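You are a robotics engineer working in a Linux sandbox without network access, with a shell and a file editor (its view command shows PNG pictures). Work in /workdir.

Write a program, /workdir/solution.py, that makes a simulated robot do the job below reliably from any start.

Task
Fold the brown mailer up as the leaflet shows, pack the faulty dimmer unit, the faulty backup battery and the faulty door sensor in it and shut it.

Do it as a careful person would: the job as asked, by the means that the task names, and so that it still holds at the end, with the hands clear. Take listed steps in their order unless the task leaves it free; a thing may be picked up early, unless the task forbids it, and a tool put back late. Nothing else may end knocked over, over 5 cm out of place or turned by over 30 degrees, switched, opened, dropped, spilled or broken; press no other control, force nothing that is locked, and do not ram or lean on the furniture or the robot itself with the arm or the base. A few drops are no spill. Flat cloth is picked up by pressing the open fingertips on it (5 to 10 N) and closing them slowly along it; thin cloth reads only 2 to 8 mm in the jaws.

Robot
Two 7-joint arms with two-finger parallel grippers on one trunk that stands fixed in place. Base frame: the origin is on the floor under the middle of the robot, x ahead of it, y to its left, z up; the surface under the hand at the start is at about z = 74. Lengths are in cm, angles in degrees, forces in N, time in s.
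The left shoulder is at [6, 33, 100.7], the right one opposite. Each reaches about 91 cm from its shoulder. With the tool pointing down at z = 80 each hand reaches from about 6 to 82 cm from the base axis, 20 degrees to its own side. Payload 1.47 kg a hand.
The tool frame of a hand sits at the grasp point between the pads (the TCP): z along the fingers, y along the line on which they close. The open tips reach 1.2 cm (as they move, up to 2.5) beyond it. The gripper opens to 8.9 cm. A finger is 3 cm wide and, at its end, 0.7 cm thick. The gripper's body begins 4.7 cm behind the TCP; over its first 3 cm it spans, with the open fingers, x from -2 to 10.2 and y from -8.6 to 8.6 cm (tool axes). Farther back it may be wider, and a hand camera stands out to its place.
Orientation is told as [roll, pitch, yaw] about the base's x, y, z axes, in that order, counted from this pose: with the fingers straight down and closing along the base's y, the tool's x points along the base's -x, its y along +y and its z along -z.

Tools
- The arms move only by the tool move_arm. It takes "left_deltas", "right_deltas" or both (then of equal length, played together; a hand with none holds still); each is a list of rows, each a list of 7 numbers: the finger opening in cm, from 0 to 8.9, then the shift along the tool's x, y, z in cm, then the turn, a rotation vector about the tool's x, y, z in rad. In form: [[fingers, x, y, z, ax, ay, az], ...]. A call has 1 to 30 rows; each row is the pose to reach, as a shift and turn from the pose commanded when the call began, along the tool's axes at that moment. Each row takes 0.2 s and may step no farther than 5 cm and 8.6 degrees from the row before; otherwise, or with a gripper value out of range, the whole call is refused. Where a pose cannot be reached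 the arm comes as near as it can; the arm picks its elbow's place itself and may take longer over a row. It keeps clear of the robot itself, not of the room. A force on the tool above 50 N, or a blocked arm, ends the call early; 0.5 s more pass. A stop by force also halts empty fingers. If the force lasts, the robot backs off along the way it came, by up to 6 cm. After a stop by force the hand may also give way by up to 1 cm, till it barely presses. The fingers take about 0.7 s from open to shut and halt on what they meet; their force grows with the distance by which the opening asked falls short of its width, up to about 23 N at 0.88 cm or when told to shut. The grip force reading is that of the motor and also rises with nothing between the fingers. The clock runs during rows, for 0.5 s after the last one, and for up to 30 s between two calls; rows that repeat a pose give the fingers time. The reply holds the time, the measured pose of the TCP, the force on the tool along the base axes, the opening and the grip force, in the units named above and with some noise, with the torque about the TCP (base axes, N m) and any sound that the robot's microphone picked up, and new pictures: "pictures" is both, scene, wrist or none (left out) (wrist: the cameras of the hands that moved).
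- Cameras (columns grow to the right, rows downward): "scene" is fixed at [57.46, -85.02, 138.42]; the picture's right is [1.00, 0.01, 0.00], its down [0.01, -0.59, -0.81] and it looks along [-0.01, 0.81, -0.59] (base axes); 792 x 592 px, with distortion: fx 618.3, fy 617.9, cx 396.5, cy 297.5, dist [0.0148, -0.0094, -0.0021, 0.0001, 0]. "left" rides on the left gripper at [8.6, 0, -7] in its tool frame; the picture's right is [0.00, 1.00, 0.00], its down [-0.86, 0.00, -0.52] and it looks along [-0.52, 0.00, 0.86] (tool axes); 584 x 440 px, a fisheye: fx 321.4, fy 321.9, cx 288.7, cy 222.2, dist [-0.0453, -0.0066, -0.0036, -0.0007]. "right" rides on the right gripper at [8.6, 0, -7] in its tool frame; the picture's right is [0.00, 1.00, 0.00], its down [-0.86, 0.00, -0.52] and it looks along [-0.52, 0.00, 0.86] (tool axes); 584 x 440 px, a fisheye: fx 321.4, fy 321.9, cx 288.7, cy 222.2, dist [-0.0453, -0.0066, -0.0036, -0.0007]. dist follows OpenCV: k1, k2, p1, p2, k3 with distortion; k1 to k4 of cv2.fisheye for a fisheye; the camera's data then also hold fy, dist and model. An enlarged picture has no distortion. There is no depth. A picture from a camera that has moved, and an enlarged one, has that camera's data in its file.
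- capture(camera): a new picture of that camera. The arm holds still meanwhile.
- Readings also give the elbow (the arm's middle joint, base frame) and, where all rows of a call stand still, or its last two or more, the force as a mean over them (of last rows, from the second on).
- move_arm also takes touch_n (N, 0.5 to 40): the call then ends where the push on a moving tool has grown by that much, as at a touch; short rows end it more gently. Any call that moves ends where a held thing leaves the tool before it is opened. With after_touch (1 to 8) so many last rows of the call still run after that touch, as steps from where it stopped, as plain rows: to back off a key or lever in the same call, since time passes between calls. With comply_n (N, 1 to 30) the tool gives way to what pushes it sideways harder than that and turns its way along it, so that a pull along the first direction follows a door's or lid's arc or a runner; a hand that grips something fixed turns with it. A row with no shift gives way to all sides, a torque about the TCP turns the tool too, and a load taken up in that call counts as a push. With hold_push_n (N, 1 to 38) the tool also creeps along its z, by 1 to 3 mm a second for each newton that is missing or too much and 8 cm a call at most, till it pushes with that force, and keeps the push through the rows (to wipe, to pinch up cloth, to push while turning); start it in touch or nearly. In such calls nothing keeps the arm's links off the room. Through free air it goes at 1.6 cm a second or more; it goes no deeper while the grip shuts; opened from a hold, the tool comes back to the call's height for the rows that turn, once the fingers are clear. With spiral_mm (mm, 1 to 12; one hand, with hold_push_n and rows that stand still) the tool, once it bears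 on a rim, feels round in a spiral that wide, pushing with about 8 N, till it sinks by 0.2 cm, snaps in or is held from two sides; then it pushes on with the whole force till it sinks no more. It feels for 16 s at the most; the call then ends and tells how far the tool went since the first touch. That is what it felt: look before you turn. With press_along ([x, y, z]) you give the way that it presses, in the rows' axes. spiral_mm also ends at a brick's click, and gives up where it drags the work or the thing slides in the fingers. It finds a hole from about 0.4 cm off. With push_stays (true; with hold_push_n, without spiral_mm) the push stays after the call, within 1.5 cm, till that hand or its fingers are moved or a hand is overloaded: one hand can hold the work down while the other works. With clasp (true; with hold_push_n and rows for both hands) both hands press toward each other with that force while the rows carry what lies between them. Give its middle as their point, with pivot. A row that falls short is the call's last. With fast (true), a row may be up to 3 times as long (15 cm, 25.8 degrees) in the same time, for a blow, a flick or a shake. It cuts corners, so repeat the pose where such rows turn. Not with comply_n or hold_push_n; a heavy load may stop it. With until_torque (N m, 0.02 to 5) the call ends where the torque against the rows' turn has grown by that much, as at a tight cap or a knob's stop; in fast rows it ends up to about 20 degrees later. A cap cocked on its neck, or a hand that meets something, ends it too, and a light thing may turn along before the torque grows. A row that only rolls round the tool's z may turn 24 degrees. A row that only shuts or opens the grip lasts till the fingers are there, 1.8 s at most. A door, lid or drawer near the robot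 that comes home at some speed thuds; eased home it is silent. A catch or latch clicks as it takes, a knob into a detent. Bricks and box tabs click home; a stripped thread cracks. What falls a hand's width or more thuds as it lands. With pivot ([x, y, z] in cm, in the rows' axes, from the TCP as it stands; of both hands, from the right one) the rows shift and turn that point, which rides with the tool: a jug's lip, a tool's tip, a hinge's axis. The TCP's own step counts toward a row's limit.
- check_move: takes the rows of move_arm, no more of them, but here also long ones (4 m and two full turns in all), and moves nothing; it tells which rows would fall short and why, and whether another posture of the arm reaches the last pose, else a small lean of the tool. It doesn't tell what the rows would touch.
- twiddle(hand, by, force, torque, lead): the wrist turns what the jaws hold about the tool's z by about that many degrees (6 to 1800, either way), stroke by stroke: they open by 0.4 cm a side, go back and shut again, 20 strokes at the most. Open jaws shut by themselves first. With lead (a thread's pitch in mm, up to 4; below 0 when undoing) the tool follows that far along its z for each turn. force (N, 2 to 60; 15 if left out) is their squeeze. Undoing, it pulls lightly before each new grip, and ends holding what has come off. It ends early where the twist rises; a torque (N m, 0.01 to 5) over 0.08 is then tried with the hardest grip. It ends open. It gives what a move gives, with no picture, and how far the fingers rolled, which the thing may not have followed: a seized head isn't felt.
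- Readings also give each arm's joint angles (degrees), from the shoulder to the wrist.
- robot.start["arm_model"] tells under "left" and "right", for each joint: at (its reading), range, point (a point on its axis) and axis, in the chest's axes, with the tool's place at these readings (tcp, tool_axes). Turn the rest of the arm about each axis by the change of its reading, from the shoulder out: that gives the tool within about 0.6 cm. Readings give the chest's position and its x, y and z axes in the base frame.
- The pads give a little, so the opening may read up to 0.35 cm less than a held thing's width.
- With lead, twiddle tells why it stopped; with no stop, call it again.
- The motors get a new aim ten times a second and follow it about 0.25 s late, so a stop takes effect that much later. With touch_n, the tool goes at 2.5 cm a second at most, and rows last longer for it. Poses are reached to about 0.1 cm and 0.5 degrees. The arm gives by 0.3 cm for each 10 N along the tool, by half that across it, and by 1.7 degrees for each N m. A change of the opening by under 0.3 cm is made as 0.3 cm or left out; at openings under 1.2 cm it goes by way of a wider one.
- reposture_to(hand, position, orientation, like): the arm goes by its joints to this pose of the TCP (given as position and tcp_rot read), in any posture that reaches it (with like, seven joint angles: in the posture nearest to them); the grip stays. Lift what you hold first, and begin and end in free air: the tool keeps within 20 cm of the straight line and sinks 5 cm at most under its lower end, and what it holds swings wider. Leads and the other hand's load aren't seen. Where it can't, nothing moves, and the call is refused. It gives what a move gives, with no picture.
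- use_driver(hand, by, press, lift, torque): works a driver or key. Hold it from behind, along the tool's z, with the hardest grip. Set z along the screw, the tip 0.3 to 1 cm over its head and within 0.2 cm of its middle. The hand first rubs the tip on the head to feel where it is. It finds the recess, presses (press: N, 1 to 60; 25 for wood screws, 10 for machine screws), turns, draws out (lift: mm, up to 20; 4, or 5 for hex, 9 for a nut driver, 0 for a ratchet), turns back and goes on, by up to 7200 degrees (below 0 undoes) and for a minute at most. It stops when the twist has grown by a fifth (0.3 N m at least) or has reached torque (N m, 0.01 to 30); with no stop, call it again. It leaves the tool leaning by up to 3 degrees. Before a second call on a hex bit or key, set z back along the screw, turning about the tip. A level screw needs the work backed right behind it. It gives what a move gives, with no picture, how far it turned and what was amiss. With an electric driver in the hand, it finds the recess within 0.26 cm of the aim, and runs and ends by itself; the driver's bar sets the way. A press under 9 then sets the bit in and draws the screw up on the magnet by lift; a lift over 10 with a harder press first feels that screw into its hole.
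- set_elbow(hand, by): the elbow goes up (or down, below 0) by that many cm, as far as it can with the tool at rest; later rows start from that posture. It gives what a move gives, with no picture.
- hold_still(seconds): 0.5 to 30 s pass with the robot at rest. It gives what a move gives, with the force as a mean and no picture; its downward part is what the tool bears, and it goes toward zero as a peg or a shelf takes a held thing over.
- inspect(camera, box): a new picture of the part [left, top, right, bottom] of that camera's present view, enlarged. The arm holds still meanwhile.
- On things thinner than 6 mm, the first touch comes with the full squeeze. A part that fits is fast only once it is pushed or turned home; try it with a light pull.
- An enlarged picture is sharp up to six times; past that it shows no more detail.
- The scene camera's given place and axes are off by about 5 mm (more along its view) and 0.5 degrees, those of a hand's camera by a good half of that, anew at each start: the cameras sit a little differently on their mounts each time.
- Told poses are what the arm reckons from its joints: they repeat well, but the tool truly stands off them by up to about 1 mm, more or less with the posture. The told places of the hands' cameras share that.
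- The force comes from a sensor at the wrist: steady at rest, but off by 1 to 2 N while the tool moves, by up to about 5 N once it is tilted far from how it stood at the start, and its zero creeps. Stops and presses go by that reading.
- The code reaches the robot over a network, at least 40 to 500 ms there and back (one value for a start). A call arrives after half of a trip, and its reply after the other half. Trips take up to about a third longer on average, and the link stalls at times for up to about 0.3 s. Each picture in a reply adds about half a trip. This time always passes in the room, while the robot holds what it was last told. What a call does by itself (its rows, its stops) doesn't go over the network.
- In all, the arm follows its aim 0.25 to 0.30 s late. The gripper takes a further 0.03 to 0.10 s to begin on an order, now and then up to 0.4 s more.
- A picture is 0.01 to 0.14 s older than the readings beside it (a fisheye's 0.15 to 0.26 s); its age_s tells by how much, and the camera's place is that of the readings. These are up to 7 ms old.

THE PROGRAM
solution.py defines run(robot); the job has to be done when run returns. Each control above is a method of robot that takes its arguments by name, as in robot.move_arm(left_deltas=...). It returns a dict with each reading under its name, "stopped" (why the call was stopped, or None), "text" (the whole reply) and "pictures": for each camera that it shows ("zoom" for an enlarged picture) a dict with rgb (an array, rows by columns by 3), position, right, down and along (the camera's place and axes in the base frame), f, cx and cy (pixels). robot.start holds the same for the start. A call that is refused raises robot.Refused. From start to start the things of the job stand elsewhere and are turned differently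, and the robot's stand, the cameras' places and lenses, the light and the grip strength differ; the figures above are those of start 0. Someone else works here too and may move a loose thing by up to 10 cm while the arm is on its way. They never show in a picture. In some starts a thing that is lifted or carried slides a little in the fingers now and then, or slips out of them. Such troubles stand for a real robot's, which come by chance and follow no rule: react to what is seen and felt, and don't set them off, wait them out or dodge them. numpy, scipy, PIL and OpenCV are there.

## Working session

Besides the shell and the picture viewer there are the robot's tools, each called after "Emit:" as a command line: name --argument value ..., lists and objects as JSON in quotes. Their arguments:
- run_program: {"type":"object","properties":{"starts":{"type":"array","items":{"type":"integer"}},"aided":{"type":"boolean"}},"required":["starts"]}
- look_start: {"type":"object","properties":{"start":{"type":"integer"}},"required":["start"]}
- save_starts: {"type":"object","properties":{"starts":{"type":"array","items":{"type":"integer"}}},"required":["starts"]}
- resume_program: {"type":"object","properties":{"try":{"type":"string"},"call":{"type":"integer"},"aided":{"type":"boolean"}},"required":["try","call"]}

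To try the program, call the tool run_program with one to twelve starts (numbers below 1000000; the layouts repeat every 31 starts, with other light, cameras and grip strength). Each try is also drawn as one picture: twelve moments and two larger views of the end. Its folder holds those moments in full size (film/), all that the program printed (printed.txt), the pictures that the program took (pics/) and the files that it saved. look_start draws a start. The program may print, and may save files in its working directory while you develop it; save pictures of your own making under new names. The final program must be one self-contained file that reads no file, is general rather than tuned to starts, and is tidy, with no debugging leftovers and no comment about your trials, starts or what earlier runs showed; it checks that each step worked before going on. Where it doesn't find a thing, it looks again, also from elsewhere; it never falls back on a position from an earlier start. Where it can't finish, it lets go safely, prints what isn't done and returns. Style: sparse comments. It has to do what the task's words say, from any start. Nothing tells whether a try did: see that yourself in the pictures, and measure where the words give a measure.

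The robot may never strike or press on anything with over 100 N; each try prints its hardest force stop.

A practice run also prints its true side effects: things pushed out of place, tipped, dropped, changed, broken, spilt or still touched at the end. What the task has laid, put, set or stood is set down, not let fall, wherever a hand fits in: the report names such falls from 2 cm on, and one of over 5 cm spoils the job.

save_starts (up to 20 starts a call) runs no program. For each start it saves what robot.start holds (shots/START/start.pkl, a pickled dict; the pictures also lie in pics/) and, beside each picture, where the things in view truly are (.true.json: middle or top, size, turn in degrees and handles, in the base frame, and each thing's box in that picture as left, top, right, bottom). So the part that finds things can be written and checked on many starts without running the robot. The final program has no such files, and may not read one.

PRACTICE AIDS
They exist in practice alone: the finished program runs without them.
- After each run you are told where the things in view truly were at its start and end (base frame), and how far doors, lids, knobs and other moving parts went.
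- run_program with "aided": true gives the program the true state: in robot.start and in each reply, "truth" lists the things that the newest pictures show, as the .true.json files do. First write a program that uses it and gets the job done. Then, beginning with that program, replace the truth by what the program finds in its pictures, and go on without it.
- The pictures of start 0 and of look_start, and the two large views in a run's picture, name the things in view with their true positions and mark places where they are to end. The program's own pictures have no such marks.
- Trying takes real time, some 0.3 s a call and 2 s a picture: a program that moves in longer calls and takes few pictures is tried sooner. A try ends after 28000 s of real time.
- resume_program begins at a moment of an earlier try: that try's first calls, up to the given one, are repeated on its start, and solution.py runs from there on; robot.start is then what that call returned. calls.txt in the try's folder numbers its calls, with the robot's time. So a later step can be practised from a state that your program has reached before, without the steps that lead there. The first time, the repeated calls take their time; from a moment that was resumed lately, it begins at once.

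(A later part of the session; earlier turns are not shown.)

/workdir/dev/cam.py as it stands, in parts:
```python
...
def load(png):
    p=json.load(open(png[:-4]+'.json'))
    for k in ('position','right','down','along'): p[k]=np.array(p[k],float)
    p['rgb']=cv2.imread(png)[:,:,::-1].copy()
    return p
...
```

```bash
cd /workdir && cat dev/lib.py dev/dbg.py
```

```text
import numpy as np
import cv2
from scipy.spatial.transform import Rotation as Rot

TABLE = 74.0
CARD = 0.3
UP = np.array([0.0, 0.0, 1.0])
DOWN = np.diag([-1.0, 1.0, -1.0])
HANDS = ('left', 'right')
SIDE = {'left': -1, 'right': 1}
OTHER = {'left': 'right', 'right': 'left'}


class Failed(Exception):
    pass


def unit(v):
    v = np.asarray(v, float)
    return v / np.linalg.norm(v)


def cs(deg):
    return np.cos(np.radians(deg)), np.sin(np.radians(deg))


def rot(axis, deg):
    return Rot.from_rotvec(unit(axis) * np.radians(deg)).as_matrix()


def rpy(r, p, y):
    return Rot.from_euler('xyz', [r, p, y], degrees=True).as_matrix() @ DOWN


def orient(z, x):
    z = unit(z)
    x = unit(np.asarray(x, float) - z * np.dot(x, z))
    return np.column_stack([x, np.cross(z, x), z])


class Pose:
    def __init__(self, p, R, w):
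        self.p, self.R, self.w = np.array(p, float), np.array(R, float), float(w)

    def moved(self, d):
        return Pose(self.p + d, self.R, self.w)

    def up(self, d):
        return self.moved(UP * d)

    def back(self, d):
        return self.moved(-self.R[:, 2] * d)

    def width(self, w):
        return Pose(self.p, self.R, w)

    def turned(self, about, axis, deg):
        Q = rot(axis, deg)
        return Pose(about + Q @ (self.p - about), Q @ self.R, self.w)


def tip_length(w):
    return np.sqrt(5.5 ** 2 - (w / 2 - 0.9) ** 2) - 2.98


def tip_pose(X, R, w=0.0, x=0.0, y=0.0):
    """The pose that puts the point (x, y) of the fingertips' plane at X."""
    return Pose(np.asarray(X, float) - R @ [x, y, tip_length(w)], R, w)


def touching(X, R, n, w=0.0):
    """The pose that puts the fingertips' foremost point along n at X."""
    t = np.clip(8 * R.T @ n, -1, 1)
    return tip_pose(X, R, w, 1.5 * t[0], (w / 2 + 0.68) * t[1])


def blend(a, b, t):
    v = Rot.from_matrix(b.R @ a.R.T).as_rotvec()
    return Pose(a.p + (b.p - a.p) * t, Rot.from_rotvec(v * t).as_matrix() @ a.R, b.w)


def swing_spin(R, hand):
    """Lean from straight down, and turn about the tool within the wrist's range."""
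    axis = np.cross(-UP, R[:, 2])
    swing = axis / max(np.linalg.norm(axis), 1e-9) * np.arccos(np.clip(-R[2, 2], -1, 1))
    x = Rot.from_rotvec(-swing).apply(R[:, 0])
    spin = np.degrees(np.arctan2(-x[1], -x[0]))
    return swing, -SIDE[hand] * ((-SIDE[hand] * spin + 30) % 360 - 30)


class Arms:
    def __init__(self, robot):
        self.robot, self.last = robot, robot.start
        self.cmd = {h: self.measured(h) for h in HANDS}

    def measured(self, h):
        return Pose(self.last[h + '_position'], rpy(*self.last[h + '_tcp_rot']), min(8.9, self.last[h + '_width']))

    def force(self, h):
        return np.array(self.last[h + '_force'])

    def go(self, paths, cm=4.0, deg=8.0, **options):
        """Move through absolute waypoints, given for one hand or for both."""
        paths = {h: [p] if isinstance(p, Pose) else list(p) for h, p in paths.items()}
        rows, at = {h: [] for h in paths}, dict(self.cmd)
        for i in range(max(map(len, paths.values()))):
            to = {h: p[min(i, len(p) - 1)] for h, p in paths.items()}
            need = max(max(np.linalg.norm(to[h].p - at[h].p) / cm,
                           np.degrees(Rot.from_matrix(to[h].R @ at[h].R.T).magnitude()) / deg) for h in paths)
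            k = max(1, int(np.ceil(need - 0.02)))
            for h in paths:
                rows[h] += [blend(at[h], to[h], (j + 1) / k) for j in range(k)]
            at = to
        for i in range(0, max(map(len, rows.values())), 30):
            deltas = {}
            for h in paths:
                c = self.cmd[h]
                deltas[h + '_deltas'] = [[float(np.clip(q.w, 0, 8.9)), *(c.R.T @ (q.p - c.p)).tolist(),
                                          *Rot.from_matrix(c.R.T @ q.R).as_rotvec().tolist()] for q in rows[h][i:i + 30]]
            self.last = self.robot.move_arm(**deltas, **options)
            for h in paths:
                self.cmd[h] = rows[h][i:i + 30][-1]
                if self.last['stopped'] or 'hold_push_n' in options:
                    self.cmd[h] = self.measured(h).width(self.cmd[h].w)
            if self.last['stopped']:
                break
        return self.last

    def wait(self, seconds):
        self.last = self.robot.hold_still(seconds=seconds)

    def settle(self, *hands):
        for h in hands:
            self.cmd[h] = self.measured(h).width(self.cmd[h].w)

    def travel(self, goals):
        """Free-air move that turns each wrist the way its joint allows."""
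        self.settle(*goals)
        ends = {h: (swing_spin(self.cmd[h].R, h), swing_spin(q.R, h)) for h, q in goals.items()}
        n = max(max(np.linalg.norm(goals[h].p - self.cmd[h].p) / 4.5,
                    np.hypot(np.degrees(np.linalg.norm(b[0] - a[0])), b[1] - a[1]) / 7.5) for h, (a, b) in ends.items())
        paths = {}
        for h, (a, b) in ends.items():
            paths[h] = [Pose(self.cmd[h].p + (goals[h].p - self.cmd[h].p) * t,
                             Rot.from_rotvec(a[0] + (b[0] - a[0]) * t).as_matrix() @ rpy(0, 0, a[1] + (b[1] - a[1]) * t), goals[h].w)
                        for t in np.linspace(0, 1, int(n) + 2)[1:]]
        self.go(paths, cm=4.8, deg=8.3)
        self.settle(*goals)

    def press(self, h, pose, newtons):
        """Bear down on the card with about that force; pose is the touching pose."""
        self.go({h: [pose.up(1.0), pose.up(0.3), pose, pose.up(-0.3), pose.up(-0.3)]}, cm=2.5)
        for _ in range(4):
            missing = newtons - self.force(h)[2]
            if missing < 2.5:
                return
            self.go({h: [self.cmd[h].up(-missing / 30)] * 2})


class Frame:
    def __init__(self, x, y, yaw):
        self.o, self.R, self.yaw = np.array([x, y, TABLE]), rot(UP, yaw), yaw
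        self.U, self.V = self.R[:, 0], self.R[:, 1]

    def at(self, u, v, z):
        return self.o + self.R @ [u, v, z]

    def hand(self, lean_u, lean_v, camera):
        """Orientation whose wrist leans toward +u and +v by these angles, with the camera toward that side."""
        return self.R @ orient(-unit([np.tan(np.radians(lean_u)), np.tan(np.radians(lean_v)), 1]), camera)

import os
DX = float(os.environ.get('DX', 0))
JOINTS = True
LOG = open('log.txt', 'w')


def to_rpy(R):
    import warnings
    with warnings.catch_warnings():
        warnings.simplefilter('ignore')
        return Rot.from_matrix(R @ DOWN).as_euler('xyz', degrees=True)


def note(*a):
    print(*a, file=LOG); LOG.flush()


def show(A, tag='', hands=HANDS):
    r = A.last
    s = f"{tag} t={r['time_s']}"
    for h in ([hands] if isinstance(hands, str) else hands):
        m = A.measured(h)
        e = m.p - A.cmd[h].p
        ea = np.degrees(Rot.from_matrix(m.R @ A.cmd[h].R.T).magnitude())
        s += f" | {h[0].upper()} e{np.linalg.norm(e):.2f} {ea:.1f}d F{r[h+'_force']} w{r[h+'_width']}"
        if JOINTS:
            s += ' q' + ','.join(f'{a:.0f}' for a in r[h + '_joint angles'])
    if r['stopped']:
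        s += ' STOP ' + (str(r['stopped'])[10:20] if 'as much as was asked' in r['stopped'] else str(r['stopped'])[:150])
    extra = [l[:150] for l in r['text'].split('\n') if l and not l.startswith(('left_', 'right_', 'time_s', 'chest', 'stopped', 'left joints', 'right joints', 'picture'))]
    note(s, extra or '')


SHORT = {'left': 'L', 'right': 'R', 'front': 'F', 'back': 'B', 'wall': 'w', 'ear': 'e', 'outer': 'o', 'inner': 'i', 'top': 't', 'lid': 'lid', 'wing': 'W', 'tuck': 'tuck', 'flap': ''}
SEEN = {}


def truth(A, tag='', cam='scene', r=None, full=False):
    r = r or A.robot.capture(camera=cam)
    out, s = {}, ''
    for t in r.get('truth') or []:
        n = t['name']
        if n == 'brown mailer':
            s = f"box {t['centre']} {t['yaw']:.0f}" + (f" tilt {t['tilt']}" if t['tilt'] else '')
            out['box'] = t
        elif 'now' in t:
            out[''.join(SHORT[w] for w in n.split()[2:])] = t['now']
        elif 'centre' in t:
            out[n] = t
    ch = {k: v for k, v in out.items() if isinstance(v, float) and (abs(v) > 1.4 if full else abs(v - SEEN.get(k, 0)) > 0.9)}
    SEEN.update(ch)
    note('   T', tag, s, ' '.join(f'{k}={v:.0f}' for k, v in sorted(ch.items())))
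    return out


def true_frame(A, F=None, tag='', cam='scene'):
    t = truth(A, tag, cam).get('box')
    if t is None:
        return F or Frame(52.3 + DX, 3.9, -90.4)
    return Frame(t['centre'][0], t['centre'][1], t['yaw'])


def zoom_at(A, X, r=12):
    p = A.robot.start['pictures'].get('scene') or A.robot.capture(camera='scene')['pictures'].get('scene')
    d = np.array(X) - p['position']
    z = d @ p['along']
    u, v = p['cx'] + p['f'] * (d @ p['right']) / z, p['cy'] + p['f'] * (d @ p['down']) / z
    k = p['f'] * r / z
    return A.robot.inspect(camera='scene', box=[int(max(0, u - k * 1.33)), int(max(0, v - k)), int(min(792, u + k * 1.33)), int(min(592, v + k))])
```

```bash
cd /workdir && cat dev/f1.py dev/r1.py dev/build.sh dev/lg.sh dev/dry.sh
```

```text
def hold_flap(A, F, h):
    s = SIDE[h]
    pose = tip_pose(F.at(18.5 * s, 0, CARD), F.hand(25 * s, 0, [s, 0, 0]), 8.0, 1.5, 0)
    A.travel({h: pose.up(8)})
    A.press(h, pose, 18)
    show(A, 'flap held', h)


def back_wall(A, F):
    def push(angle, r, u, yaw, pitch):
        c, s = cs(angle)
        n = UP * c - F.V * s
        R = orient((-F.U * cs(yaw)[0] - F.V * cs(yaw)[1]) * cs(pitch)[0] - UP * cs(pitch)[1], UP)
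        return touching(F.at(u, 5.41, 0.15) + (F.V * c + UP * s) * r - n * 0.15, R, n)
    R = F.hand(0, -30, [0, -1, 0])
    lever = tip_pose(F.at(0, -11.5, CARD), R, 8.0, 1.5, 0)
    under = lambda u: push(31, 14, u, 0, 3)
    A.travel({'left': lever.up(10), 'right': under(17).up(6)})
    A.go({'left': lever.up(0.5), 'right': under(17)})
    A.go({'left': lever.up(-2.5)}, cm=0.4); truth(A, 'seesaw')
    A.go({'right': under(9)}, cm=2)
    A.go({'left': [lever.up(-2), lever.up(-1.5), lever.up(-1), lever.up(-0.5), lever, lever.up(5)]}, cm=2); truth(A, 'under')
    base = tip_pose(F.at(0, -1.5, CARD), R, 8.0, 1.5, 0)
    A.go({'left': [base.up(4), base.up(3), base.up(2)]})
    A.press('left', base, 16); show(A, 'held', 'left'); truth(A, 'held')
    way = [(40, 14, 9, 0, 0), (50, 13.5, 8.5, 5, 0), (60, 13.5, 8.5, 10, 0), (75, 13.5, 8.5, 20, 0), (90, 13.5, 8, 25, 0), (105, 13, 7.5, 25, 5),
           (120, 12, 7, 25, 10), (132, 10, 6, 20, 25), (138, 8, 5, 10, 40), (141, 6.5, 4, 5, 50), (150, 6.4, 3, 5, 55), (160, 6.4, 3, 5, 55), (170, 6.4, 3, 5, 55)]
    A.go({'right': [push(*k) for k in way[:6] + way[4:0:-1]]}, cm=1.8)
    A.go({'left': [base.up(2), base.moved(-F.V * 6 + UP * 8), base.moved(-F.U * 22 - F.V * 6 + UP * 10)]})
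    hold_flap(A, F, 'left')
    F = true_frame(A, F, 'flap held')
    A.go({'right': [push(*k) for k in way[2:]]}, cm=1.5); A.wait(8); show(A, 'fold', 'right'); truth(A, 'fold')
    A.go({'right': [push(*k) for k in way[-2:2:-1]] + [push(75, 13.5, 18, 5, 0)]}, cm=1.8)
    A.go({'left': A.cmd['left'].up(8)})
    return true_frame(A, F, 'rest')


def wall_grip(F, h, angle=90, w=0.0, over=3.8):
    """The front wall's edge, raised to that angle, lies on the front finger's pad."""
    s, lean = SIDE[h], min(28, 90 - angle)
    R = rot(F.U, lean) @ F.hand(20 * s, 0, [s, 0, 0])
    edge = F.at(6.2 * s, -5.41 - 7.2 * cs(angle)[0], 0.15 + 7.2 * cs(angle)[1])
    inward = rot(F.U, lean) @ F.V
    return tip_pose(edge + inward * (w / 2 - 0.15 * min(w, 1)), R, w).back(-over)


def front_wall(A, F):
    base = tip_pose(F.at(4, -0.5, CARD), F.hand(30, 0, [1, 0, 0]), 0.0, 1.5, 0)
    start = wall_grip(F, 'left', 0, 8.9, 2.4).moved(-F.V * 2.6)
    A.go({'right': [A.cmd['right'].moved(F.U * 6), A.cmd['right'].moved(F.U * 6 - F.V * 12)]}); truth(A, 'away'); truth(A, 'away', 'left')
    A.travel({'right': base.back(9).moved(F.U * 10), 'left': start.up(6)})
    A.go({'right': base.back(9)})
    A.press('right', base, 20); show(A, 'base held', 'right')
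    F = true_frame(A, F, 'held')
    way = [wall_grip(F, 'left', a, 8.9 - max(0, a - 30) / 12, 2.4 + max(0, a - 50) / 28) for a in range(0, 91, 6)]
    A.go({'left': [start, start.moved(F.V * 1.8)] + way}, cm=2); show(A, 'swept'); truth(A, 'swept')
    A.go({'left': [wall_grip(F, 'left', 90, w) for w in (3, 2, 1, 0, 0, 0)]}); show(A, 'pinched'); truth(A, 'pinched')
    A.go({'right': [base.up(1), base.back(10)]}); show(A, 'free', 'left'); truth(A, 'free')
    return F


def ears(A, F, h):
    s = SIDE[h]
    corners = np.array([[x, y, 0] for x in (-1.5, 1.5) for y in (-0.68, 0.68)] + [[x, y, -0.9] for x in (-0.8, 0.8) for y in (-1.3, 1.3)])

    def push(end, angle):
        c, k = cs(angle)
        d, n = F.U * s * c - F.V * end * k, -F.U * s * k - F.V * end * c
        R, height = F.hand(15 * s, 0, [s, 0, 0]), 3.2
        if end > 0:
            heading = lambda deg: F.U * s * cs(deg)[0] - F.V * cs(deg)[1]
            lean, height = np.interp(angle, (40, 90), (45, 22)), 2.4
            R = orient(-heading(np.clip(angle, 0, 80)) * cs(lean)[1] - UP * cs(lean)[0], heading(np.clip(angle, 0, 52)))
        return tip_pose(F.at(8.5 * s, 5.41 * end, height) + d * 3.6 - n * (0.15 + (corners @ R.T @ n).max()), R)
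    start = push(1, -45)
    A.travel({h: start.moved(F.U * s * 8 + UP * 3)})
    for end, way in ((1, [start.moved(F.U * s * 5)] + [push(1, a) for a in range(-45, 0, 15)]),
                     (-1, [push(-1, 0).moved(F.U * s * 4 + F.V * k) for k in (5, -1.5)] + [push(-1, -20)])):
        A.go({h: way + [push(end, a) for a in range(0, 151, 10)]}, cm=3); A.wait(3); show(A, 'ear', h); truth(A, 'ear')
        A.go({h: [push(end, a) for a in range(135, 74, -15)] + [push(end, 75).moved(F.U * s * 3)]}); truth(A, 'ear rest')


def take_wall(A, F, h):
    grip = wall_grip(F, h, 90, 0.0)
    wide = Pose(grip.p, grip.R, 3.0)
    A.go({h: A.cmd[h].up(10)})
    A.travel({h: wide.back(7)})
    A.go({h: [wide, grip, grip, grip, grip]}, cm=2); show(A, 'both on wall')
    let_go(A, OTHER[h])


def let_go(A, h, w=3.0, back=7):
    at = A.cmd[h].width(w)
    A.go({h: [at, at, at, at.back(back)]}, cm=3)


def side_wall(A, F, h):
    s, other = SIDE[h], OTHER[h]

    def finger(a, z, lean, w, y):
        """The leading finger's point y from its pad (toward its back) goes to (a, z)."""
        R = F.hand(lean * s, 0, [0, -1, 0])
        inward = -np.sign(R[:, 1] @ F.U * s)
        return tip_pose(F.at(a * s, -1.0, z), R, w, 0, inward * (w / 2 + y))

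    def lift(angle, rise=0.0):
        c, k = cs(angle)
        lean, w = 35 - 10 * angle / 90, np.clip((angle - 30) / 6, 0, 8.9)
        if angle < 60:
            return finger(8.83 + 15.2 * c, 15.2 * k + rise, lean, w, 1.3).back(-2.4)
        return finger(8.98 + 12.9 * c, 12.9 * k, lean, w, 0.7)

    def roll(angle):
        c, k = cs(angle)
        lean = min(30, (180 - angle) / 2)
        w = min(8.9, 2 * 5.3 * cs((180 - angle) / 2)[1] + 1.6)
        return finger(8.83 - 0.85 * angle / 180 - 5.3 * k, 7.45 + 0.3 * k + 5.3 * c, lean, w, 0.7 * (angle < 90))
    level = A.cmd[other]
    tilted = lambda deg: level.turned(F.at(-8.83 * s, 0, 0), F.V, -s * deg)
    A.go({h: A.cmd[h].moved(F.U * s * 6 + UP * 8)})
    A.travel({h: lift(0, 3.2).moved(F.U * s * 2.5 + UP * 6)})
    A.go({other: tilted(6), h: lift(0, 3.2).moved(F.U * s * 2.5)}, cm=2, deg=2); show(A, 'tilted'); truth(A, 'tilted')
    A.go({h: [lift(0, 3.2), lift(15), lift(20), lift(25), lift(30)], other: [tilted(k) for k in (6, 6, 4, 2, 0)]}, cm=1); show(A, 'lifted'); truth(A, 'lifted')
    A.go({h: [lift(a) for a in range(35, 91, 5)]}); show(A, 'up'); truth(A, 'up')
    A.go({h: [roll(a) for a in range(10, 91, 10)]}); show(A, 'half'); truth(A, 'half')
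    A.go({h: [roll(a) for a in range(100, 151, 10)]}); show(A, '150'); truth(A, '150')
    A.go({h: [roll(a) for a in (155, 160, 165, 170, 175, 180, 180)]}); show(A, '180'); truth(A, '180')
    pinch = tip_pose(F.at(8.485 * s, -1.0, 2.2), F.hand(0, 0, [0, -1, 0]), 0.0)
    A.go({h: [pinch] * 5}); show(A, 'pinch'); truth(A, 'pinch')


def run(robot):
    A = Arms(robot)
    F = true_frame(A)
    F = back_wall(A, F)
    F = front_wall(A, F)
    if SEEN.get('Fw', 0) < 70 and not isinstance(robot, globals().get('Dry', int)):
        return
    ears(A, F, 'right')
    take_wall(A, F, 'right')
    ears(A, F, 'left')
    truth(A, 'ears', full=True)
    side_wall(A, F, 'left')
    zoom_at(A, F.at(-7, 0, 4), 9)
    let_go(A, 'right'); truth(A, 'right off')
    side_wall(A, F, 'right')
    zoom_at(A, F.at(7, 0, 4), 9)
    let_go(A, 'right'); truth(A, 'right off')
    let_go(A, 'left')
    zoom_at(A, F.at(0, 0, 6), 15)
    truth(A, 'end', full=True)
#!/bin/bash
cd /workdir/dev; cat "$@" > ../solution.py
#!/bin/bash
d=$(ls -d /workdir/runs/*/ | sort | tail -1); echo $d; cut -c1-${1:-200} $d/log.txt; tail -5 $d/printed.txt | cut -c1-300
#!/bin/bash
mkdir -p /tmp/dry; cd /tmp/dry; cat /workdir/solution.py /workdir/dev/chk.py > d.py; python3 d.py $1 && grep -B1 '!!' log.txt | cut -c1-120
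```

```bash
cd /workdir && cat dev/chk.py dev/cam.py dev/mont.py
```

```text
from scipy.spatial import cKDTree


def _box(x0, x1, y0, y1, z0, z1, s=0.8):
    g = [np.linspace(a, b, max(2, int(abs(b - a) / s) + 2)) for a, b in ((x0, x1), (y0, y1), (z0, z1))]
    P = np.stack(np.meshgrid(*g, indexing='ij'), -1).reshape(-1, 3)
    on = np.zeros(len(P), bool)
    for k in range(3):
        on |= (P[:, k] == g[k][0]) | (P[:, k] == g[k][-1])
    return P[on]


_CLOUD = {}


def cloud(w):
    w = round(w * 2) / 2
    if w not in _CLOUD:
        t, e = tip_length(w), 5.1 + 3.65 * w / 8.9
        parts = {}
        parts['pad'] = np.vstack([_box(-1.6, 1.6, s * w / 2, s * (w / 2 + 0.68), t - 4.1, t, 0.5) for s in (-1, 1)])
        parts['rib'] = np.vstack([_box(-0.8, 0.8, s * w / 2, s * (w / 2 + 1.3), t - 5, t - 0.9, 0.5) for s in (-1, 1)])
        parts['link'] = np.vstack([_box(-1.5, 1.5, s * w / 2, s * e, t - 8.5, t - 5.9) for s in (-1, 1)])
        parts['body'] = np.vstack([_box(-2.6, 2.6, -5.1, 5.1, -4.7, -8), _box(-3.75, 3.75, -5.1, 5.1, -8, -15.3)])
        parts['black'] = _box(-5.7, -3.2, -2, 2, -8.3, -11.9)
        parts['cam'] = np.vstack([_box(7.7, 11, -1.8, 1.8, -6.6, -10), _box(3, 9, -1, 1, -10, -12)])
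        a = np.linspace(0, 2 * np.pi, 24)
        parts['wrist'] = np.array([[4.8 * np.cos(k), 4.8 * np.sin(k), z] for k in a for z in np.arange(-30, -15, 1.2)])
        _CLOUD[w] = np.vstack(list(parts.values())), np.concatenate([[k] * len(v) for k, v in parts.items()])
    return _CLOUD[w]


def clearance(a, b):
    (Pa, na), (Pb, nb) = cloud(a.w), cloud(b.w)
    d, i = cKDTree(Pb @ b.R.T + b.p).query(Pa @ a.R.T + a.p)
    k = d.argmin()
    return d[k], na[k], nb[i[k]]


class Kin:
    def __init__(self, m):
        self.at, self.lim = np.radians(m['at']), np.radians(m['range'])
        self.pt, self.ax = np.array(m['point']) + [0, 0, 100.7], np.array(m['axis'])
        self.tcp, self.axes = np.array(m['tcp']) + [0, 0, 100.7], np.array(m['tool_axes']).T
        self.q = self.at.copy()

    def fk(self, q):
        R, t, P, Ax = np.eye(3), np.zeros(3), [], []
        for p, a, d in zip(self.pt, self.ax, q - self.at):
            P.append(R @ p + t); Ax.append(R @ a)
            Q = Rot.from_rotvec(a * d).as_matrix()
            t = t + R @ (p - Q @ p); R = R @ Q
        return R @ self.tcp + t, R @ self.axes, np.array(P), np.array(Ax)

    def track(self, to):
        q = self.q
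        mid, half = self.lim.mean(1), (self.lim[:, 1] - self.lim[:, 0]) / 2
        for it in range(40):
            p, R, P, Ax = self.fk(q)
            e = np.r_[to.p - p, 20 * Rot.from_matrix(to.R @ R.T).as_rotvec()]
            if np.linalg.norm(e) < 0.03 and it > 2:
                break
            J = np.vstack([np.cross(Ax, p - P).T, 20 * Ax.T])
            x = (q - mid) / half
            W = np.diag(np.where(np.abs(x) > 0.985, 0.02, 1.0))
            Ji = W @ J.T @ np.linalg.inv(J @ W @ J.T + 1.0 * np.eye(6))
            g = -0.1 * x ** 7 * (it < 8)
            g[1] += 0.0
            dq = Ji @ e + (np.eye(7) - Ji @ J) @ g
            q = np.clip(q + dq * min(1, 0.2 / (np.abs(dq).max() + 1e-9)), *self.lim.T)
        self.q = q
        return np.linalg.norm(e), P


class Dry:
        pass

    def __init__(self, start):
        self.start, self.n = start, 0
        self.at = {h: Pose(start[h + '_position'], rpy(*start[h + '_tcp_rot']), 8.9) for h in HANDS}
        self.t = 0
        self.kin = {h: Kin(start['arm_model'][h]) for h in HANDS}

    def reply(self):
        r = dict(self.start, stopped=None, text='', time_s=round(self.t, 1))
        for h in HANDS:
            q = self.at[h]
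            r.update({h + '_position': list(q.p.round(2).tolist()), h + '_tcp_rot': list(to_rpy(q.R)), h + '_width': q.w, h + '_force': [0, 0, 20.0 * float((cloud(q.w)[0] @ q.R.T + q.p)[:, 2].min() < TABLE + 0.25)]})
        return r

    def move_arm(self, **kw):
        self.n += 1
        base = dict(self.at)
        n = len(kw.get('left_deltas') or kw.get('right_deltas'))
        self.t += 0.2 * n + 0.8
        worst, floor, miss = (99,), (99,), (0,)
        for i in range(n):
            for h in HANDS:
                if kw.get(h + '_deltas'):
                    r, c = kw[h + '_deltas'][i], base[h]
                    q = self.at[h] = Pose(c.p + c.R @ r[1:4], c.R @ Rot.from_rotvec(r[4:]).as_matrix(), r[0])
                    e, J = self.kin[h].track(q)
                    miss = max(miss, (round(float(e), 1), h, i, np.degrees(self.kin[h].q).round().tolist()))
                    floor = min(floor, (round(float(J[2:6, 2].min()) - TABLE - 5.5, 1), h, 'arm', i))
                    P, names = cloud(q.w)
                    X = P @ q.R.T + q.p
                    m = ((X[:, 0] > EDGE) | (X[:, 0] < 17)) & (names != 'pad') & (names != 'rib')
                    if m.any():
                        k = X[m, 2].argmin()
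                        floor = min(floor, (round(float(X[m, 2][k]) - TABLE, 1), h, str(names[m][k]), i))
            c = clearance(self.at['left'], self.at['right'])
            worst = min(worst, (round(float(c[0]), 1), str(c[1]), str(c[2]), i))
        if worst[0] < 3:
            note('   !! hands', self.n, worst)
        if miss[0] > 0.3:
            note('   !! reach', self.n, miss)
        if floor[0] < 0.3:
            note('   !! table', self.n, floor)
        return self.reply()

    def __getattr__(self, k):
        return lambda **kw: self.reply()


EDGE = 45.7 + DX
if __name__ == '__main__':
    import pickle, sys
    run(Dry(pickle.load(open('/workdir/shots/%s/start.pkl' % (sys.argv[1] if len(sys.argv) > 1 else 261), 'rb'))))
import numpy as np, cv2, json
def load(png):
    p=json.load(open(png[:-4]+'.json'))
    for k in ('position','right','down','along'): p[k]=np.array(p[k],float)
    p['rgb']=cv2.imread(png)[:,:,::-1].copy()
    return p
def project(p,X):
    X=np.asarray(X,float); d=X-p['position']
    x,y,z=d@p['right'],d@p['down'],d@p['along']
    k=p.get('dist'); 
    if p.get('model')=='fisheye':
        r=np.hypot(x,y)+1e-9; t=np.arctan2(r,z); t2=t*t
        s=t*(1+t2*(k[0]+t2*(k[1]+t2*(k[2]+t2*k[3]))))/r
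        a,b=x*s,y*s
    else:
        a,b=x/z,y/z
        if k is not None:
            r2=a*a+b*b; s=1+r2*(k[0]+r2*(k[1]+r2*k[4]))
            a,b=a*s+2*k[2]*a*b+k[3]*(r2+2*a*a), b*s+k[2]*(r2+2*b*b)+2*k[3]*a*b
    return np.stack([p['cx']+p['f']*a,p['cy']+p.get('fy',p['f'])*b],-1)
def ortho(p,x0,x1,y0,y1,z,res):
    xs=np.arange(x1,x0,-res); ys=np.arange(y1,y0,-res)
    X,Y=np.meshgrid(xs,ys,indexing='ij')
    uv=project(p,np.stack([X,Y,np.full_like(X,z)],-1)).astype(np.float32)
    return cv2.remap(p['rgb'],uv[...,0],uv[...,1],cv2.INTER_LINEAR)
import sys,glob
from PIL import Image, ImageDraw
def mont(fs,out,cols=2,w=792):
    ims=[Image.open(f).convert('RGB') for f in fs]
    h=int(w*0.75); rows=(len(ims)+cols-1)//cols
    W=Image.new('RGB',(cols*w,rows*h))
    for i,(f,im) in enumerate(zip(fs,ims)):
        im=im.resize((w,int(im.height*w/im.width)),Image.LANCZOS); ImageDraw.Draw(im).text((4,4),f.split('/')[-1],fill=(255,255,0))
        W.paste(im,((i%cols)*w,(i//cols)*h))
    W.save(out)
if __name__=='__main__':
    cols=int(sys.argv[1]); w=int(sys.argv[2]); mont(sys.argv[3:],'/workdir/v/m.png',cols,w)
```

```bash
cd /workdir && dev/lg.sh 220; ls runs/016_start261 runs/016_start261/pics | head -120
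```

```text
/workdir/runs/016_start261/
   T  box [52.3, 3.9, 74.1] -90 
   T seesaw box [51.1, 3.9, 77.4] -90 tilt 27 Fw=-4
   T under box [51.6, 4.0, 76.3] -91 tilt 15 Fw=-1 LFe=2 RlidW=2
held t=18.1 | L e0.91 0.4d F[-0.3, 1.9, 14.4] w8.32 q70,32,-38,130,-37,-0,-102 
   T held box [51.8, 4.0, 74.1] -90 Bw=25 Fw=1 RlidW=8 lid=7
flap held t=38.0 | L e0.82 0.4d F[-3.4, -1.1, 17.2] w8.41 q43,29,-39,124,63,50,48 
   T flap held box [51.2, 4.4, 74.2] -91 Bw=46 RlidW=2 lid=1
fold t=52.5 | R e0.92 1.4d F[5.4, -1.6, 8.7] w0.0 q167,-38,-135,120,20,19,-90 
   T fold box [51.2, 4.4, 74.1] -91 Bw=160 LBe=-70 RBe=-70
   T rest box [51.2, 4.4, 74.1] -91 LBe=-34 RBe=-34
   T away box [51.2, 4.4, 74.1] -91 
   T away box [51.2, 4.4, 74.1] -91 
base held t=72.4 | R e0.87 0.4d F[-5.9, -3.3, 18.6] w0.0 q170,-37,-137,123,11,15,103 
   T held box [51.3, 7.1, 74.1] -88 Bw=94 LFe=1
swept t=77.4 | L e0.28 0.4d F[-3.4, -1.0, 0.7] w4.0 q50,14,-29,134,48,35,74 | R e0.99 1.1d F[2.0, 1.0, 13.1] w0.0 q170,-38,-138,122,11,14,103 
   T swept box [52.5, 7.1, 74.1] -93 Bw=92 Fw=73
pinched t=79.3 | L e0.12 1.2d F[1.9, -2.3, -0.1] w0.49 q52,11,-29,138,48,31,74 | R e0.98 0.7d F[2.3, 1.2, 14.2] w0.0 q170,-38,-137,122,11,16,103 
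   T pinched box [51.5, 7.3, 74.1] -90 Bw=91 Fw=86 RFe=-2
free t=81.7 | L e0.08 0.2d F[0.8, -0.1, 2.5] w0.32 q52,11,-29,138,47,32,75 
   T free box [51.2, 7.6, 74.2] -88 Bw=90 Fw=90
ear t=93.2 | R e2.28 0.3d F[-0.5, -0.7, 0.7] w0.0 q175,-84,-93,96,73,-83,51 
   T ear box [51.2, 7.6, 74.1] -88 Bw=81 RBe=107 RFe=-1 lid=0
   T ear rest box [51.2, 7.6, 74.1] -88 RBe=60
ear t=105.2 | R e2.30 0.3d F[-0.4, 0.4, 0.1] w0.0 q170,-82,-91,87,102,-75,-16 
   T ear box [51.2, 7.6, 74.1] -88 
   T ear rest box [51.2, 7.6, 74.2] -88 
both on wall t=113.6 | L e0.05 0.2d F[1.9, -0.5, 2.2] w0.29 q51,11,-29,138,47,32,75 | R e0.12 0.3d F[-1.5, 1.5, 0.0] w0.29 q170,-77,-94,93,106,-66,-11 
ear t=127.4 | L e0.09 0.2d F[0.1, 0.1, 0.2] w0.0 q4,33,35,112,121,-32,43 
   T ear box [51.4, 7.3, 74.3] -88 tilt 1 Bw=90 LBe=-48 LFe=-1 Row=1
   T ear rest box [51.4, 7.2, 74.2] -88 tilt 1 Bw=89 Row=0
ear t=140.9 | L e0.07 0.2d F[0.5, 0.3, 0.0] w0.0 q30,14,-10,132,32,32,86 
   T ear box [51.3, 7.2, 74.2] -88 tilt 1 LFe=152
   T ear rest box [51.3, 7.2, 74.2] -88 tilt 1 LFe=87
   T ears box [51.3, 7.2, 74.2] -88 tilt 1 Bw=89 Fw=89 LBe=-48 LFe=87 RBe=60
tilted t=154.7 | L e0.11 0.1d F[-0.2, -0.1, 0.4] w0.0 q-90,69,73,128,-44,49,-167 | R e0.24 0.8d F[0.0, 1.6, 2.5] w0.32 q163,-78,-91,99,106,-62,-12 
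   T tilted box [51.3, 7.1, 75.2] -88 tilt 5 Row=3 Rwt=2
lifted t=157.7 | L e0.07 0.2d F[0.1, 1.2, 0.0] w0.0 q-88,63,80,132,-43,48,-158 | R e0.14 0.8d F[-0.2, -0.6, 0.9] w0.32 q169,-78,-93,94,106,-66,-12 
   T lifted box [51.4, 7.3, 74.2] -88 tilt 1 Liw=8 Low=21 Lwt=9 Row=0
up t=160.8 | L e0.07 0.3d F[-0.2, 0.8, 0.5] w8.87 q-77,53,87,132,-40,47,-143 | R e0.13 0.7d F[-0.1, 0.0, 0.5] w0.29 q169,-78,-93,94,106,-66,-11 
   T up box [51.4, 7.3, 74.2] -88 tilt 1 Bw=88 LBe=-55 LFe=89 Low=84
half t=163.4 | L e0.05 0.5d F[-0.1, 0.8, 1.5] w8.87 q-63,56,74,132,-46,34,-138 | R e0.15 0.6d F[-0.3, -0.2, 0.5] w0.29 q169,-78,-93,94,106,-66,-11 
   T half box [51.4, 7.3, 74.2] -88 Bw=86 LBe=-67 Liw=11 Low=90 Lwt=79
150 t=165.3 | L e0.08 0.3d F[-1.4, -1.8, 0.6] w4.41 q-53,46,70,129,-48,39,-129 | R e0.16 0.6d F[0.7, 2.4, 0.1] w0.32 q169,-78,-93,93,106,-66,-11 
   T 150 box [51.4, 7.3, 74.2] -88 Bw=83 LBe=-60 Liw=48 Lwt=98
180 t=167.4 | L e0.50 0.8d F[-1.4, -7.0, 2.5] w2.52 q-42,40,66,124,-49,49,-122 | R e0.24 0.8d F[0.8, 7.6, -2.0] w0.32 q169,-78,-93,94,106,-66,-11 
   T 180 box [51.3, 7.6, 74.2] -88 LBe=-63 Liw=65
pinch t=169.2 | L e0.29 0.8d F[-1.3, -4.2, 3.3] w2.49 q-41,40,66,124,-50,49,-122 | R e0.17 0.8d F[0.7, 5.2, -1.9] w0.32 q169,-78,-93,94,106,-66,-11 
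   T pinch box [51.3, 7.5, 74.2] -88 LBe=-62 Liw=66 Lwt=97
   T right off box [51.4, 7.6, 74.1] -88 Fw=85 Liw=70 Lwt=94
tilted t=182.2 | L e0.45 5.2d F[-2.2, 0.9, 6.8] w2.03 q-42,40,66,124,-50,49,-122 | R e12.50 116.4d F[-0.1, 0.3, 0.3] w0.0 q147,-104,-62,106,94,-95,-175 ['right hand out of reach, approached as far as the arm can: row 2 (
   T tilted box [51.4, 7.6, 74.1] -88 Fw=83 Liw=85 Lwt=83 Rwt=1
lifted t=183.2 | L e0.23 0.8d F[-1.8, 0.8, 6.7] w2.0 q-42,40,66,124,-49,49,-123 | R e6.83 116.3d F[-0.2, 0.4, 0.5] w0.0 q147,-104,-62,105,94,-95,-176 ['right hand out of reach, approached as far as the arm can: row 1 (ro
   T lifted box [51.4, 7.6, 74.1] -88 
up t=184.7 | L e0.24 0.8d F[-2.0, 1.1, 6.8] w2.0 q-42,40,66,124,-49,49,-123 | R e8.63 116.9d F[-0.4, 0.6, 0.3] w0.81 q147,-104,-62,105,94,-95,-175 ['right hand out of reach, approached as far as the arm can: row 1 (row 1
   T up box [51.4, 7.6, 74.1] -88 Liw=87
half t=186.3 | L e0.25 0.9d F[-1.7, 1.6, 6.9] w1.97 q-42,40,66,124,-49,49,-123 | R e15.37 117.2d F[-0.2, 0.7, 0.5] w8.87 q144,-98,-70,106,93,-86,-175 ['right hand out of reach, approached as far as the arm can: row 4 (ro
   T half box [51.4, 7.6, 74.1] -88 Liw=88 Lwt=81
150 t=188.0 | L e0.25 0.8d F[-1.4, 1.6, 6.7] w1.91 q-42,40,66,124,-49,49,-123 | R e14.13 118.5d F[-0.4, 0.6, 0.2] w5.19 q145,-101,-70,105,93,-87,-175 ['right hand out of reach, approached as far as the arm can: row 5 (ro
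   T 150 box [51.4, 7.6, 74.1] -88 Liw=89 Lwt=80
180 t=189.2 | L e0.25 0.8d F[-1.6, 2.0, 7.2] w1.91 q-42,40,66,124,-49,49,-123 | R e13.57 120.4d F[-0.4, 0.7, 0.0] w3.45 q146,-104,-68,105,91,-89,-175 ['right hand out of reach, approached as far as the arm can: row 2 (ro
   T 180 box [51.4, 7.6, 74.1] -88 
pinch t=191.1 | L e0.26 0.8d F[-1.3, 1.7, 6.9] w1.88 q-42,40,66,124,-49,49,-123 | R e13.88 120.4d F[-0.2, 0.3, 0.5] w0.0 q149,-109,-63,104,86,-95,-176 
   T pinch box [51.4, 7.6, 74.1] -88 Liw=91 Lwt=79
   T right off box [51.5, 7.2, 74.2] -88 Fw=81 Liw=110 Lwt=70
   T end box [51.5, 7.2, 74.2] -88 Bw=82 Fw=81 LBe=-61 LFe=90 Liw=110 Low=90 Lwt=69
runs/016_start261:
calls.txt
film
film.png
log.txt
pics
printed.txt
solution.py

runs/016_start261/pics:
000_left.json
000_left.png
000_right.json
000_right.png
000_scene.json
000_scene.png
001_scene.json
001_scene.png
006_scene.json
006_scene.png
009_scene.json
009_scene.png
016_scene.json
016_scene.png
028_scene.json
028_scene.png
033_scene.json
033_scene.png
037_scene.json
037_scene.png
039_scene.json
039_scene.png
040_left.json
040_left.png
048_scene.json
048_scene.png
050_scene.json
050_scene.png
052_scene.json
052_scene.png
054_scene.json
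054_scene.png
059_scene.json
059_scene.png
061_scene.json
061_scene.png
065_scene.json
065_scene.png
067_scene.json
067_scene.png
077_scene.json
077_scene.png
079_scene.json
079_scene.png
083_scene.json
083_scene.png
085_scene.json
085_scene.png
086_scene.json
086_scene.png
092_scene.json
092_scene.png
094_scene.json
094_scene.png
096_scene.json
096_scene.png
098_scene.json
098_scene.png
100_scene.json
100_scene.png
102_scene.json
102_scene.png
104_scene.json
104_scene.png
105_zoom.json
105_zoom.png
107_scene.json
107_scene.png
114_scene.json
114_scene.png
116_scene.json
116_scene.png
118_scene.json
118_scene.png
120_scene.json
120_scene.png
122_scene.json
122_scene.png
124_scene.json
124_scene.png
126_scene.json
126_scene.png
127_zoom.json
127_zoom.png
129_scene.json
129_scene.png
131_zoom.json
131_zoom.png
132_scene.json
132_scene.png
```

View /workdir/start0/pics/000_scene.png

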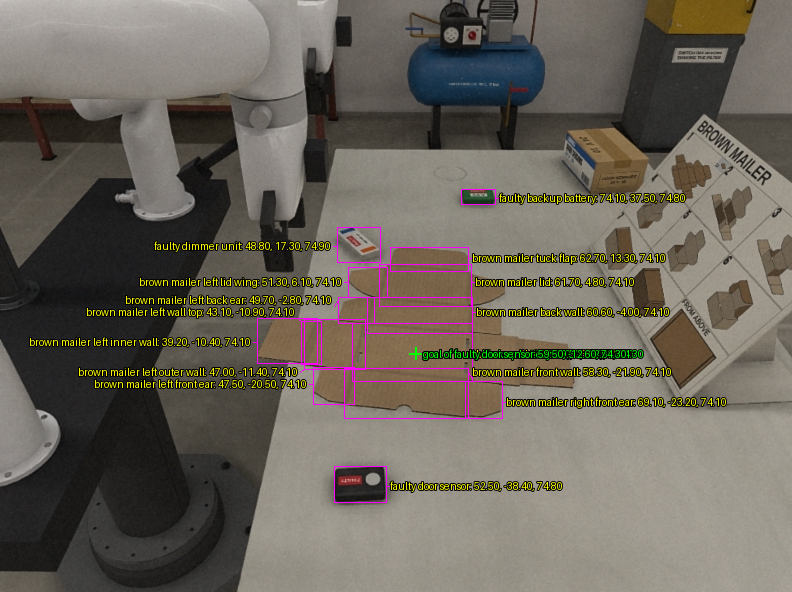

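```bash
cd /workdir && P=runs/016_start261/pics; python3 dev/mont.py 2 700 $P/105_zoom.png $P/127_zoom.png $P/131_zoom.png $P/039_scene.png; cat runs/016_start261/calls.txt | sed -n 1,140p | cut -c1-60 | paste - - - | column -t -s$'\t' | cut -c1-200
```

```text
bash: column: command not found
```

View /workdir/v/m.png

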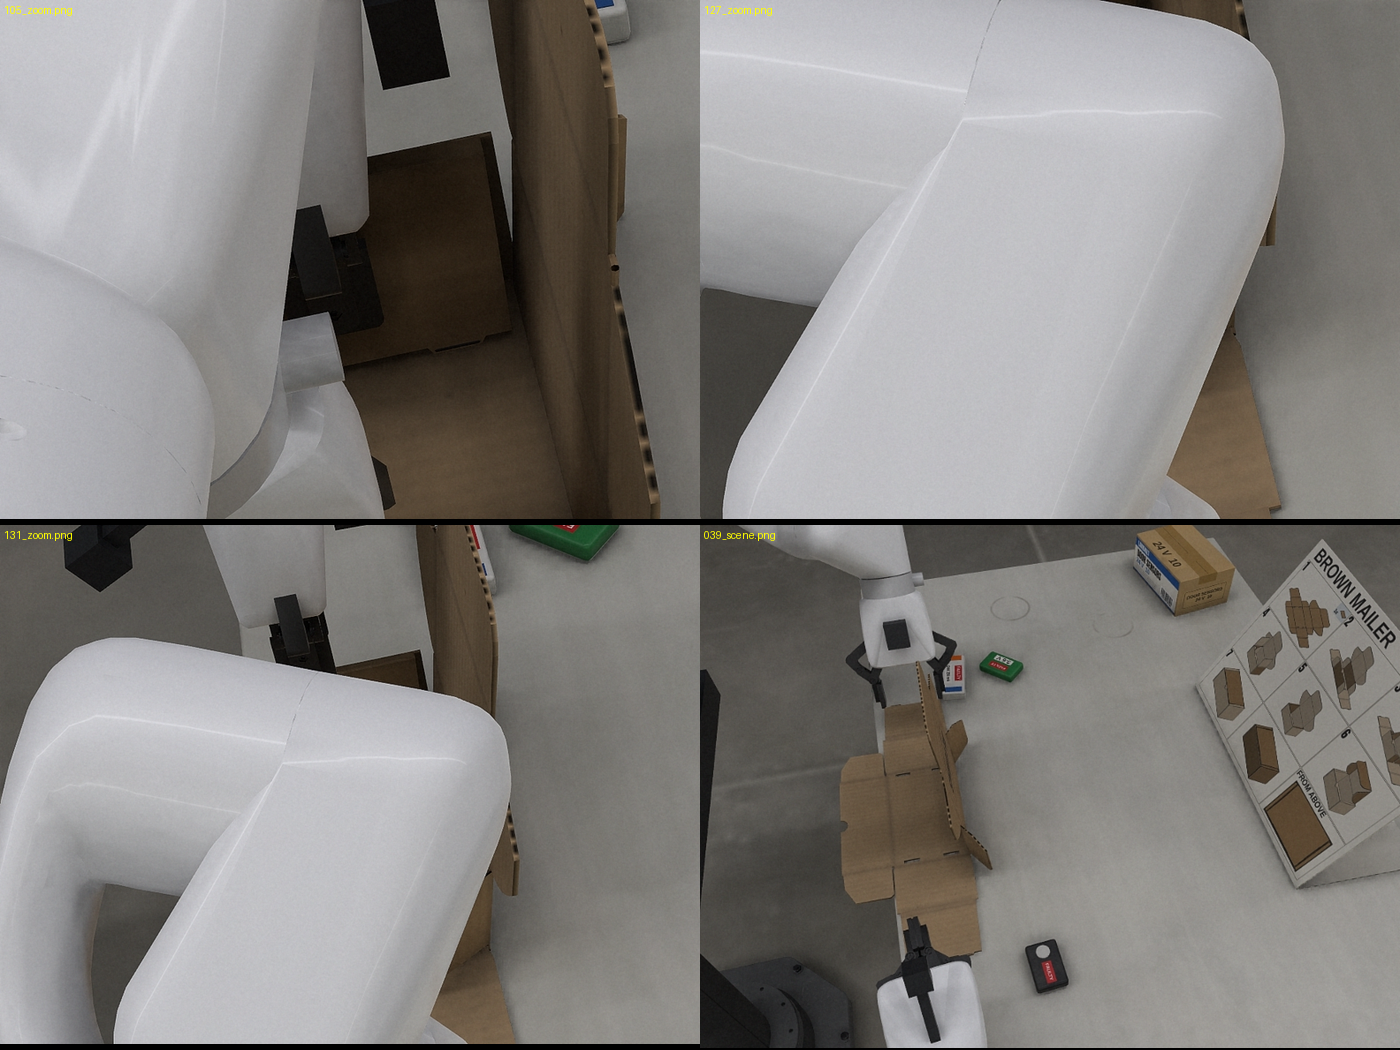

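```bash
cd /workdir && python3 - <<'E'
import pickle
for n in list(range(0,31,2))+[261]:
    s=pickle.load(open(f'shots/{n}/start.pkl','rb'))
    print(n,s['left_position'],[round(a) for a in s['left_joint angles']],s['right_position'],[round(a) for a in s['right_joint angles']])
print(s.keys())
print(s['arm_model']['right'])
E
sed -n 1,12p runs/016_start261/calls.txt | cut -c1-200; grep -n -i "click\|sound\|heard" -r runs/*/printed.txt runs/*/log.txt runs/*/calls.txt | head
```

```text
0 [43.77, 15.17, 104.55] [40, -12, -13, 117, -3, 75, -152] [43.64, -23.05, 100.5] [93, -43, -60, 125, -37, 82, -133]
2 [54.11, 34.68, 103.95] [-101, -26, 84, 103, 26, 81, 158] [45.18, -9.84, 100.72] [30, -4, 0, 115, 0, 69, -149]
4 [44.43, 23.16, 103.44] [72, -26, -48, 122, -20, 77, -148] [43.32, -16.31, 99.95] [83, -22, -52, 124, -18, 71, -140]
6 [44.49, 12.7, 102.27] [52, -9, -23, 117, -4, 72, -149] [42.65, -25.96, 101.3] [89, -48, -57, 126, -39, 86, -134]
8 [49.64, 19.8, 97.33] [109, -31, -80, 117, -32, 72, -138] [41.56, -20.35, 104.89] [80, -32, -47, 122, -24, 82, -138]
10 [39.89, 23.49, 106.98] [36, -26, -16, 124, -7, 81, -157] [45.02, -10.74, 105.06] [29, -6, 1, 110, 0, 76, -150]
12 [42.07, 32.91, 102.03] [62, -38, -48, 129, -28, 80, -154] [45.37, -8.96, 99.15] [27, -2, 4, 116, 0, 67, -149]
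14 [38.59, 25.53, 106.85] [35, -30, -16, 127, -8, 82, -159] [45.04, -10.52, 99.61] [26, -5, 4, 117, 0, 67, -150]
16 [38.36, 25.93, 107.37] [82, -49, -44, 124, -32, 94, -134] [45.73, -7.18, 101.94] [28, -1, 5, 109, 0, 72, -147]
18 [40.3, 22.76, 104.88] [37, -25, -16, 126, -7, 78, -157] [42.31, -18.79, 100.99] [81, -28, -50, 126, -22, 74, -139]
20 [37.09, 12.71, 107.98] [61, -23, -22, 119, -9, 82, -138] [42.14, -19.13, 102.06] [81, -29, -49, 125, -22, 76, -139]
22 [42.05, 19.21, 104.21] [39, -19, -15, 123, -5, 75, -154] [43.78, -15.07, 99.86] [83, -19, -52, 123, -16, 70, -141]
24 [42.6, 18.14, 105.6] [39, -17, -15, 119, -4, 77, -154] [42.66, -17.93, 99.99] [82, -26, -51, 126, -21, 72, -139]
26 [45.51, 20.83, 103.46] [73, -20, -48, 119, -16, 76, -149] [43.23, -16.54, 99.38] [83, -22, -52, 126, -19, 70, -140]
28 [44.42, 13.09, 102.79] [49, -9, -20, 116, -3, 72, -150] [45.85, -32.72, 98.45] [75, -36, -62, 127, -32, 75, -152]
30 [43.84, 14.74, 105.56] [40, -12, -13, 115, -3, 77, -152] [43.49, -15.75, 106.24] [86, -22, -51, 114, -17, 81, -140]
261 [59.41, 30.04, 101.5] [122, -35, -98, 93, -35, 83, -153] [43.73, -15.05, 104.23] [83, -20, -50, 117, -15, 77, -141]
dict_keys(['stopped', 'text', 'time_s', 'left_position', 'left_tcp_rot', 'left_force', 'left_wrist_torque', 'left_width', 'left_gripper_force', 'left_joint angles', 'left_elbow', 'right_position', 'right_tcp_rot', 'right_force', 'right_wrist_torque', 'right_width', 'right_gripper_force', 'right_joint angles', 'right_elbow', 'chest position', 'chest axes', 'pictures', 'arm_model'])
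{'at': [83.27, -19.73, -49.84, 116.64, -15.3, 76.86, -141.33], 'range': [[-175.0, 175.0], [-116.0, 118.0], [-175.0, 175.0], [-3.0, 181.0], [-175.0, 175.0], [-95.0, 178.0], [-175.0, 175.0]], 'point': [[6.0, -33.0, 0.0], [6.0, -33.0, 0.0], [4.84, -42.82, 27.58], [9.2, -40.13, 28.72], [37.83, -19.8, 28.21], [37.83, -19.8, 28.21], [43.75, -15.04, 18.51]], 'axis': [[0.0, 0.0, 1.0], [-0.9931, 0.1172, 0.0], [-0.0396, -0.3352, 0.9413], [-0.5562, 0.79, 0.258], [0.7597, 0.6091, -0.2275], [-0.6253, 0.7803, 0.001], [-0.0008, 0.0006, -1.0]], 'slides': [False, False, False, False, False, False, False], 'tcp': [43.74, -15.03, 3.53], 'tool_axes': [[-1.0, -0.0007, 0.0008], [-0.0007, 1.0, 0.0006], [-0.0008, 0.0006, -1.0]]}
1 0.1 s capture
2 4.4 s move_arm
3 5.6 s move_arm
4 7.8 s move_arm
5 7.9 s capture
6 9.4 s move_arm
7 11.6 s move_arm
8 11.7 s capture
9 13.3 s move_arm
10 15.0 s move_arm
11 16.0 s move_arm
12 17.0 s move_arm
```

```bash
cd /workdir && python3 -c "
from PIL import Image
im=Image.open('runs/016_start261/pics/105_zoom.png'); print(im.size)
im.crop((380,250,680,480)).point(lambda v:min(255,v*2)).resize((1200,920),Image.LANCZOS).save('v/a.png')"
```

```text
(792, 588)
```

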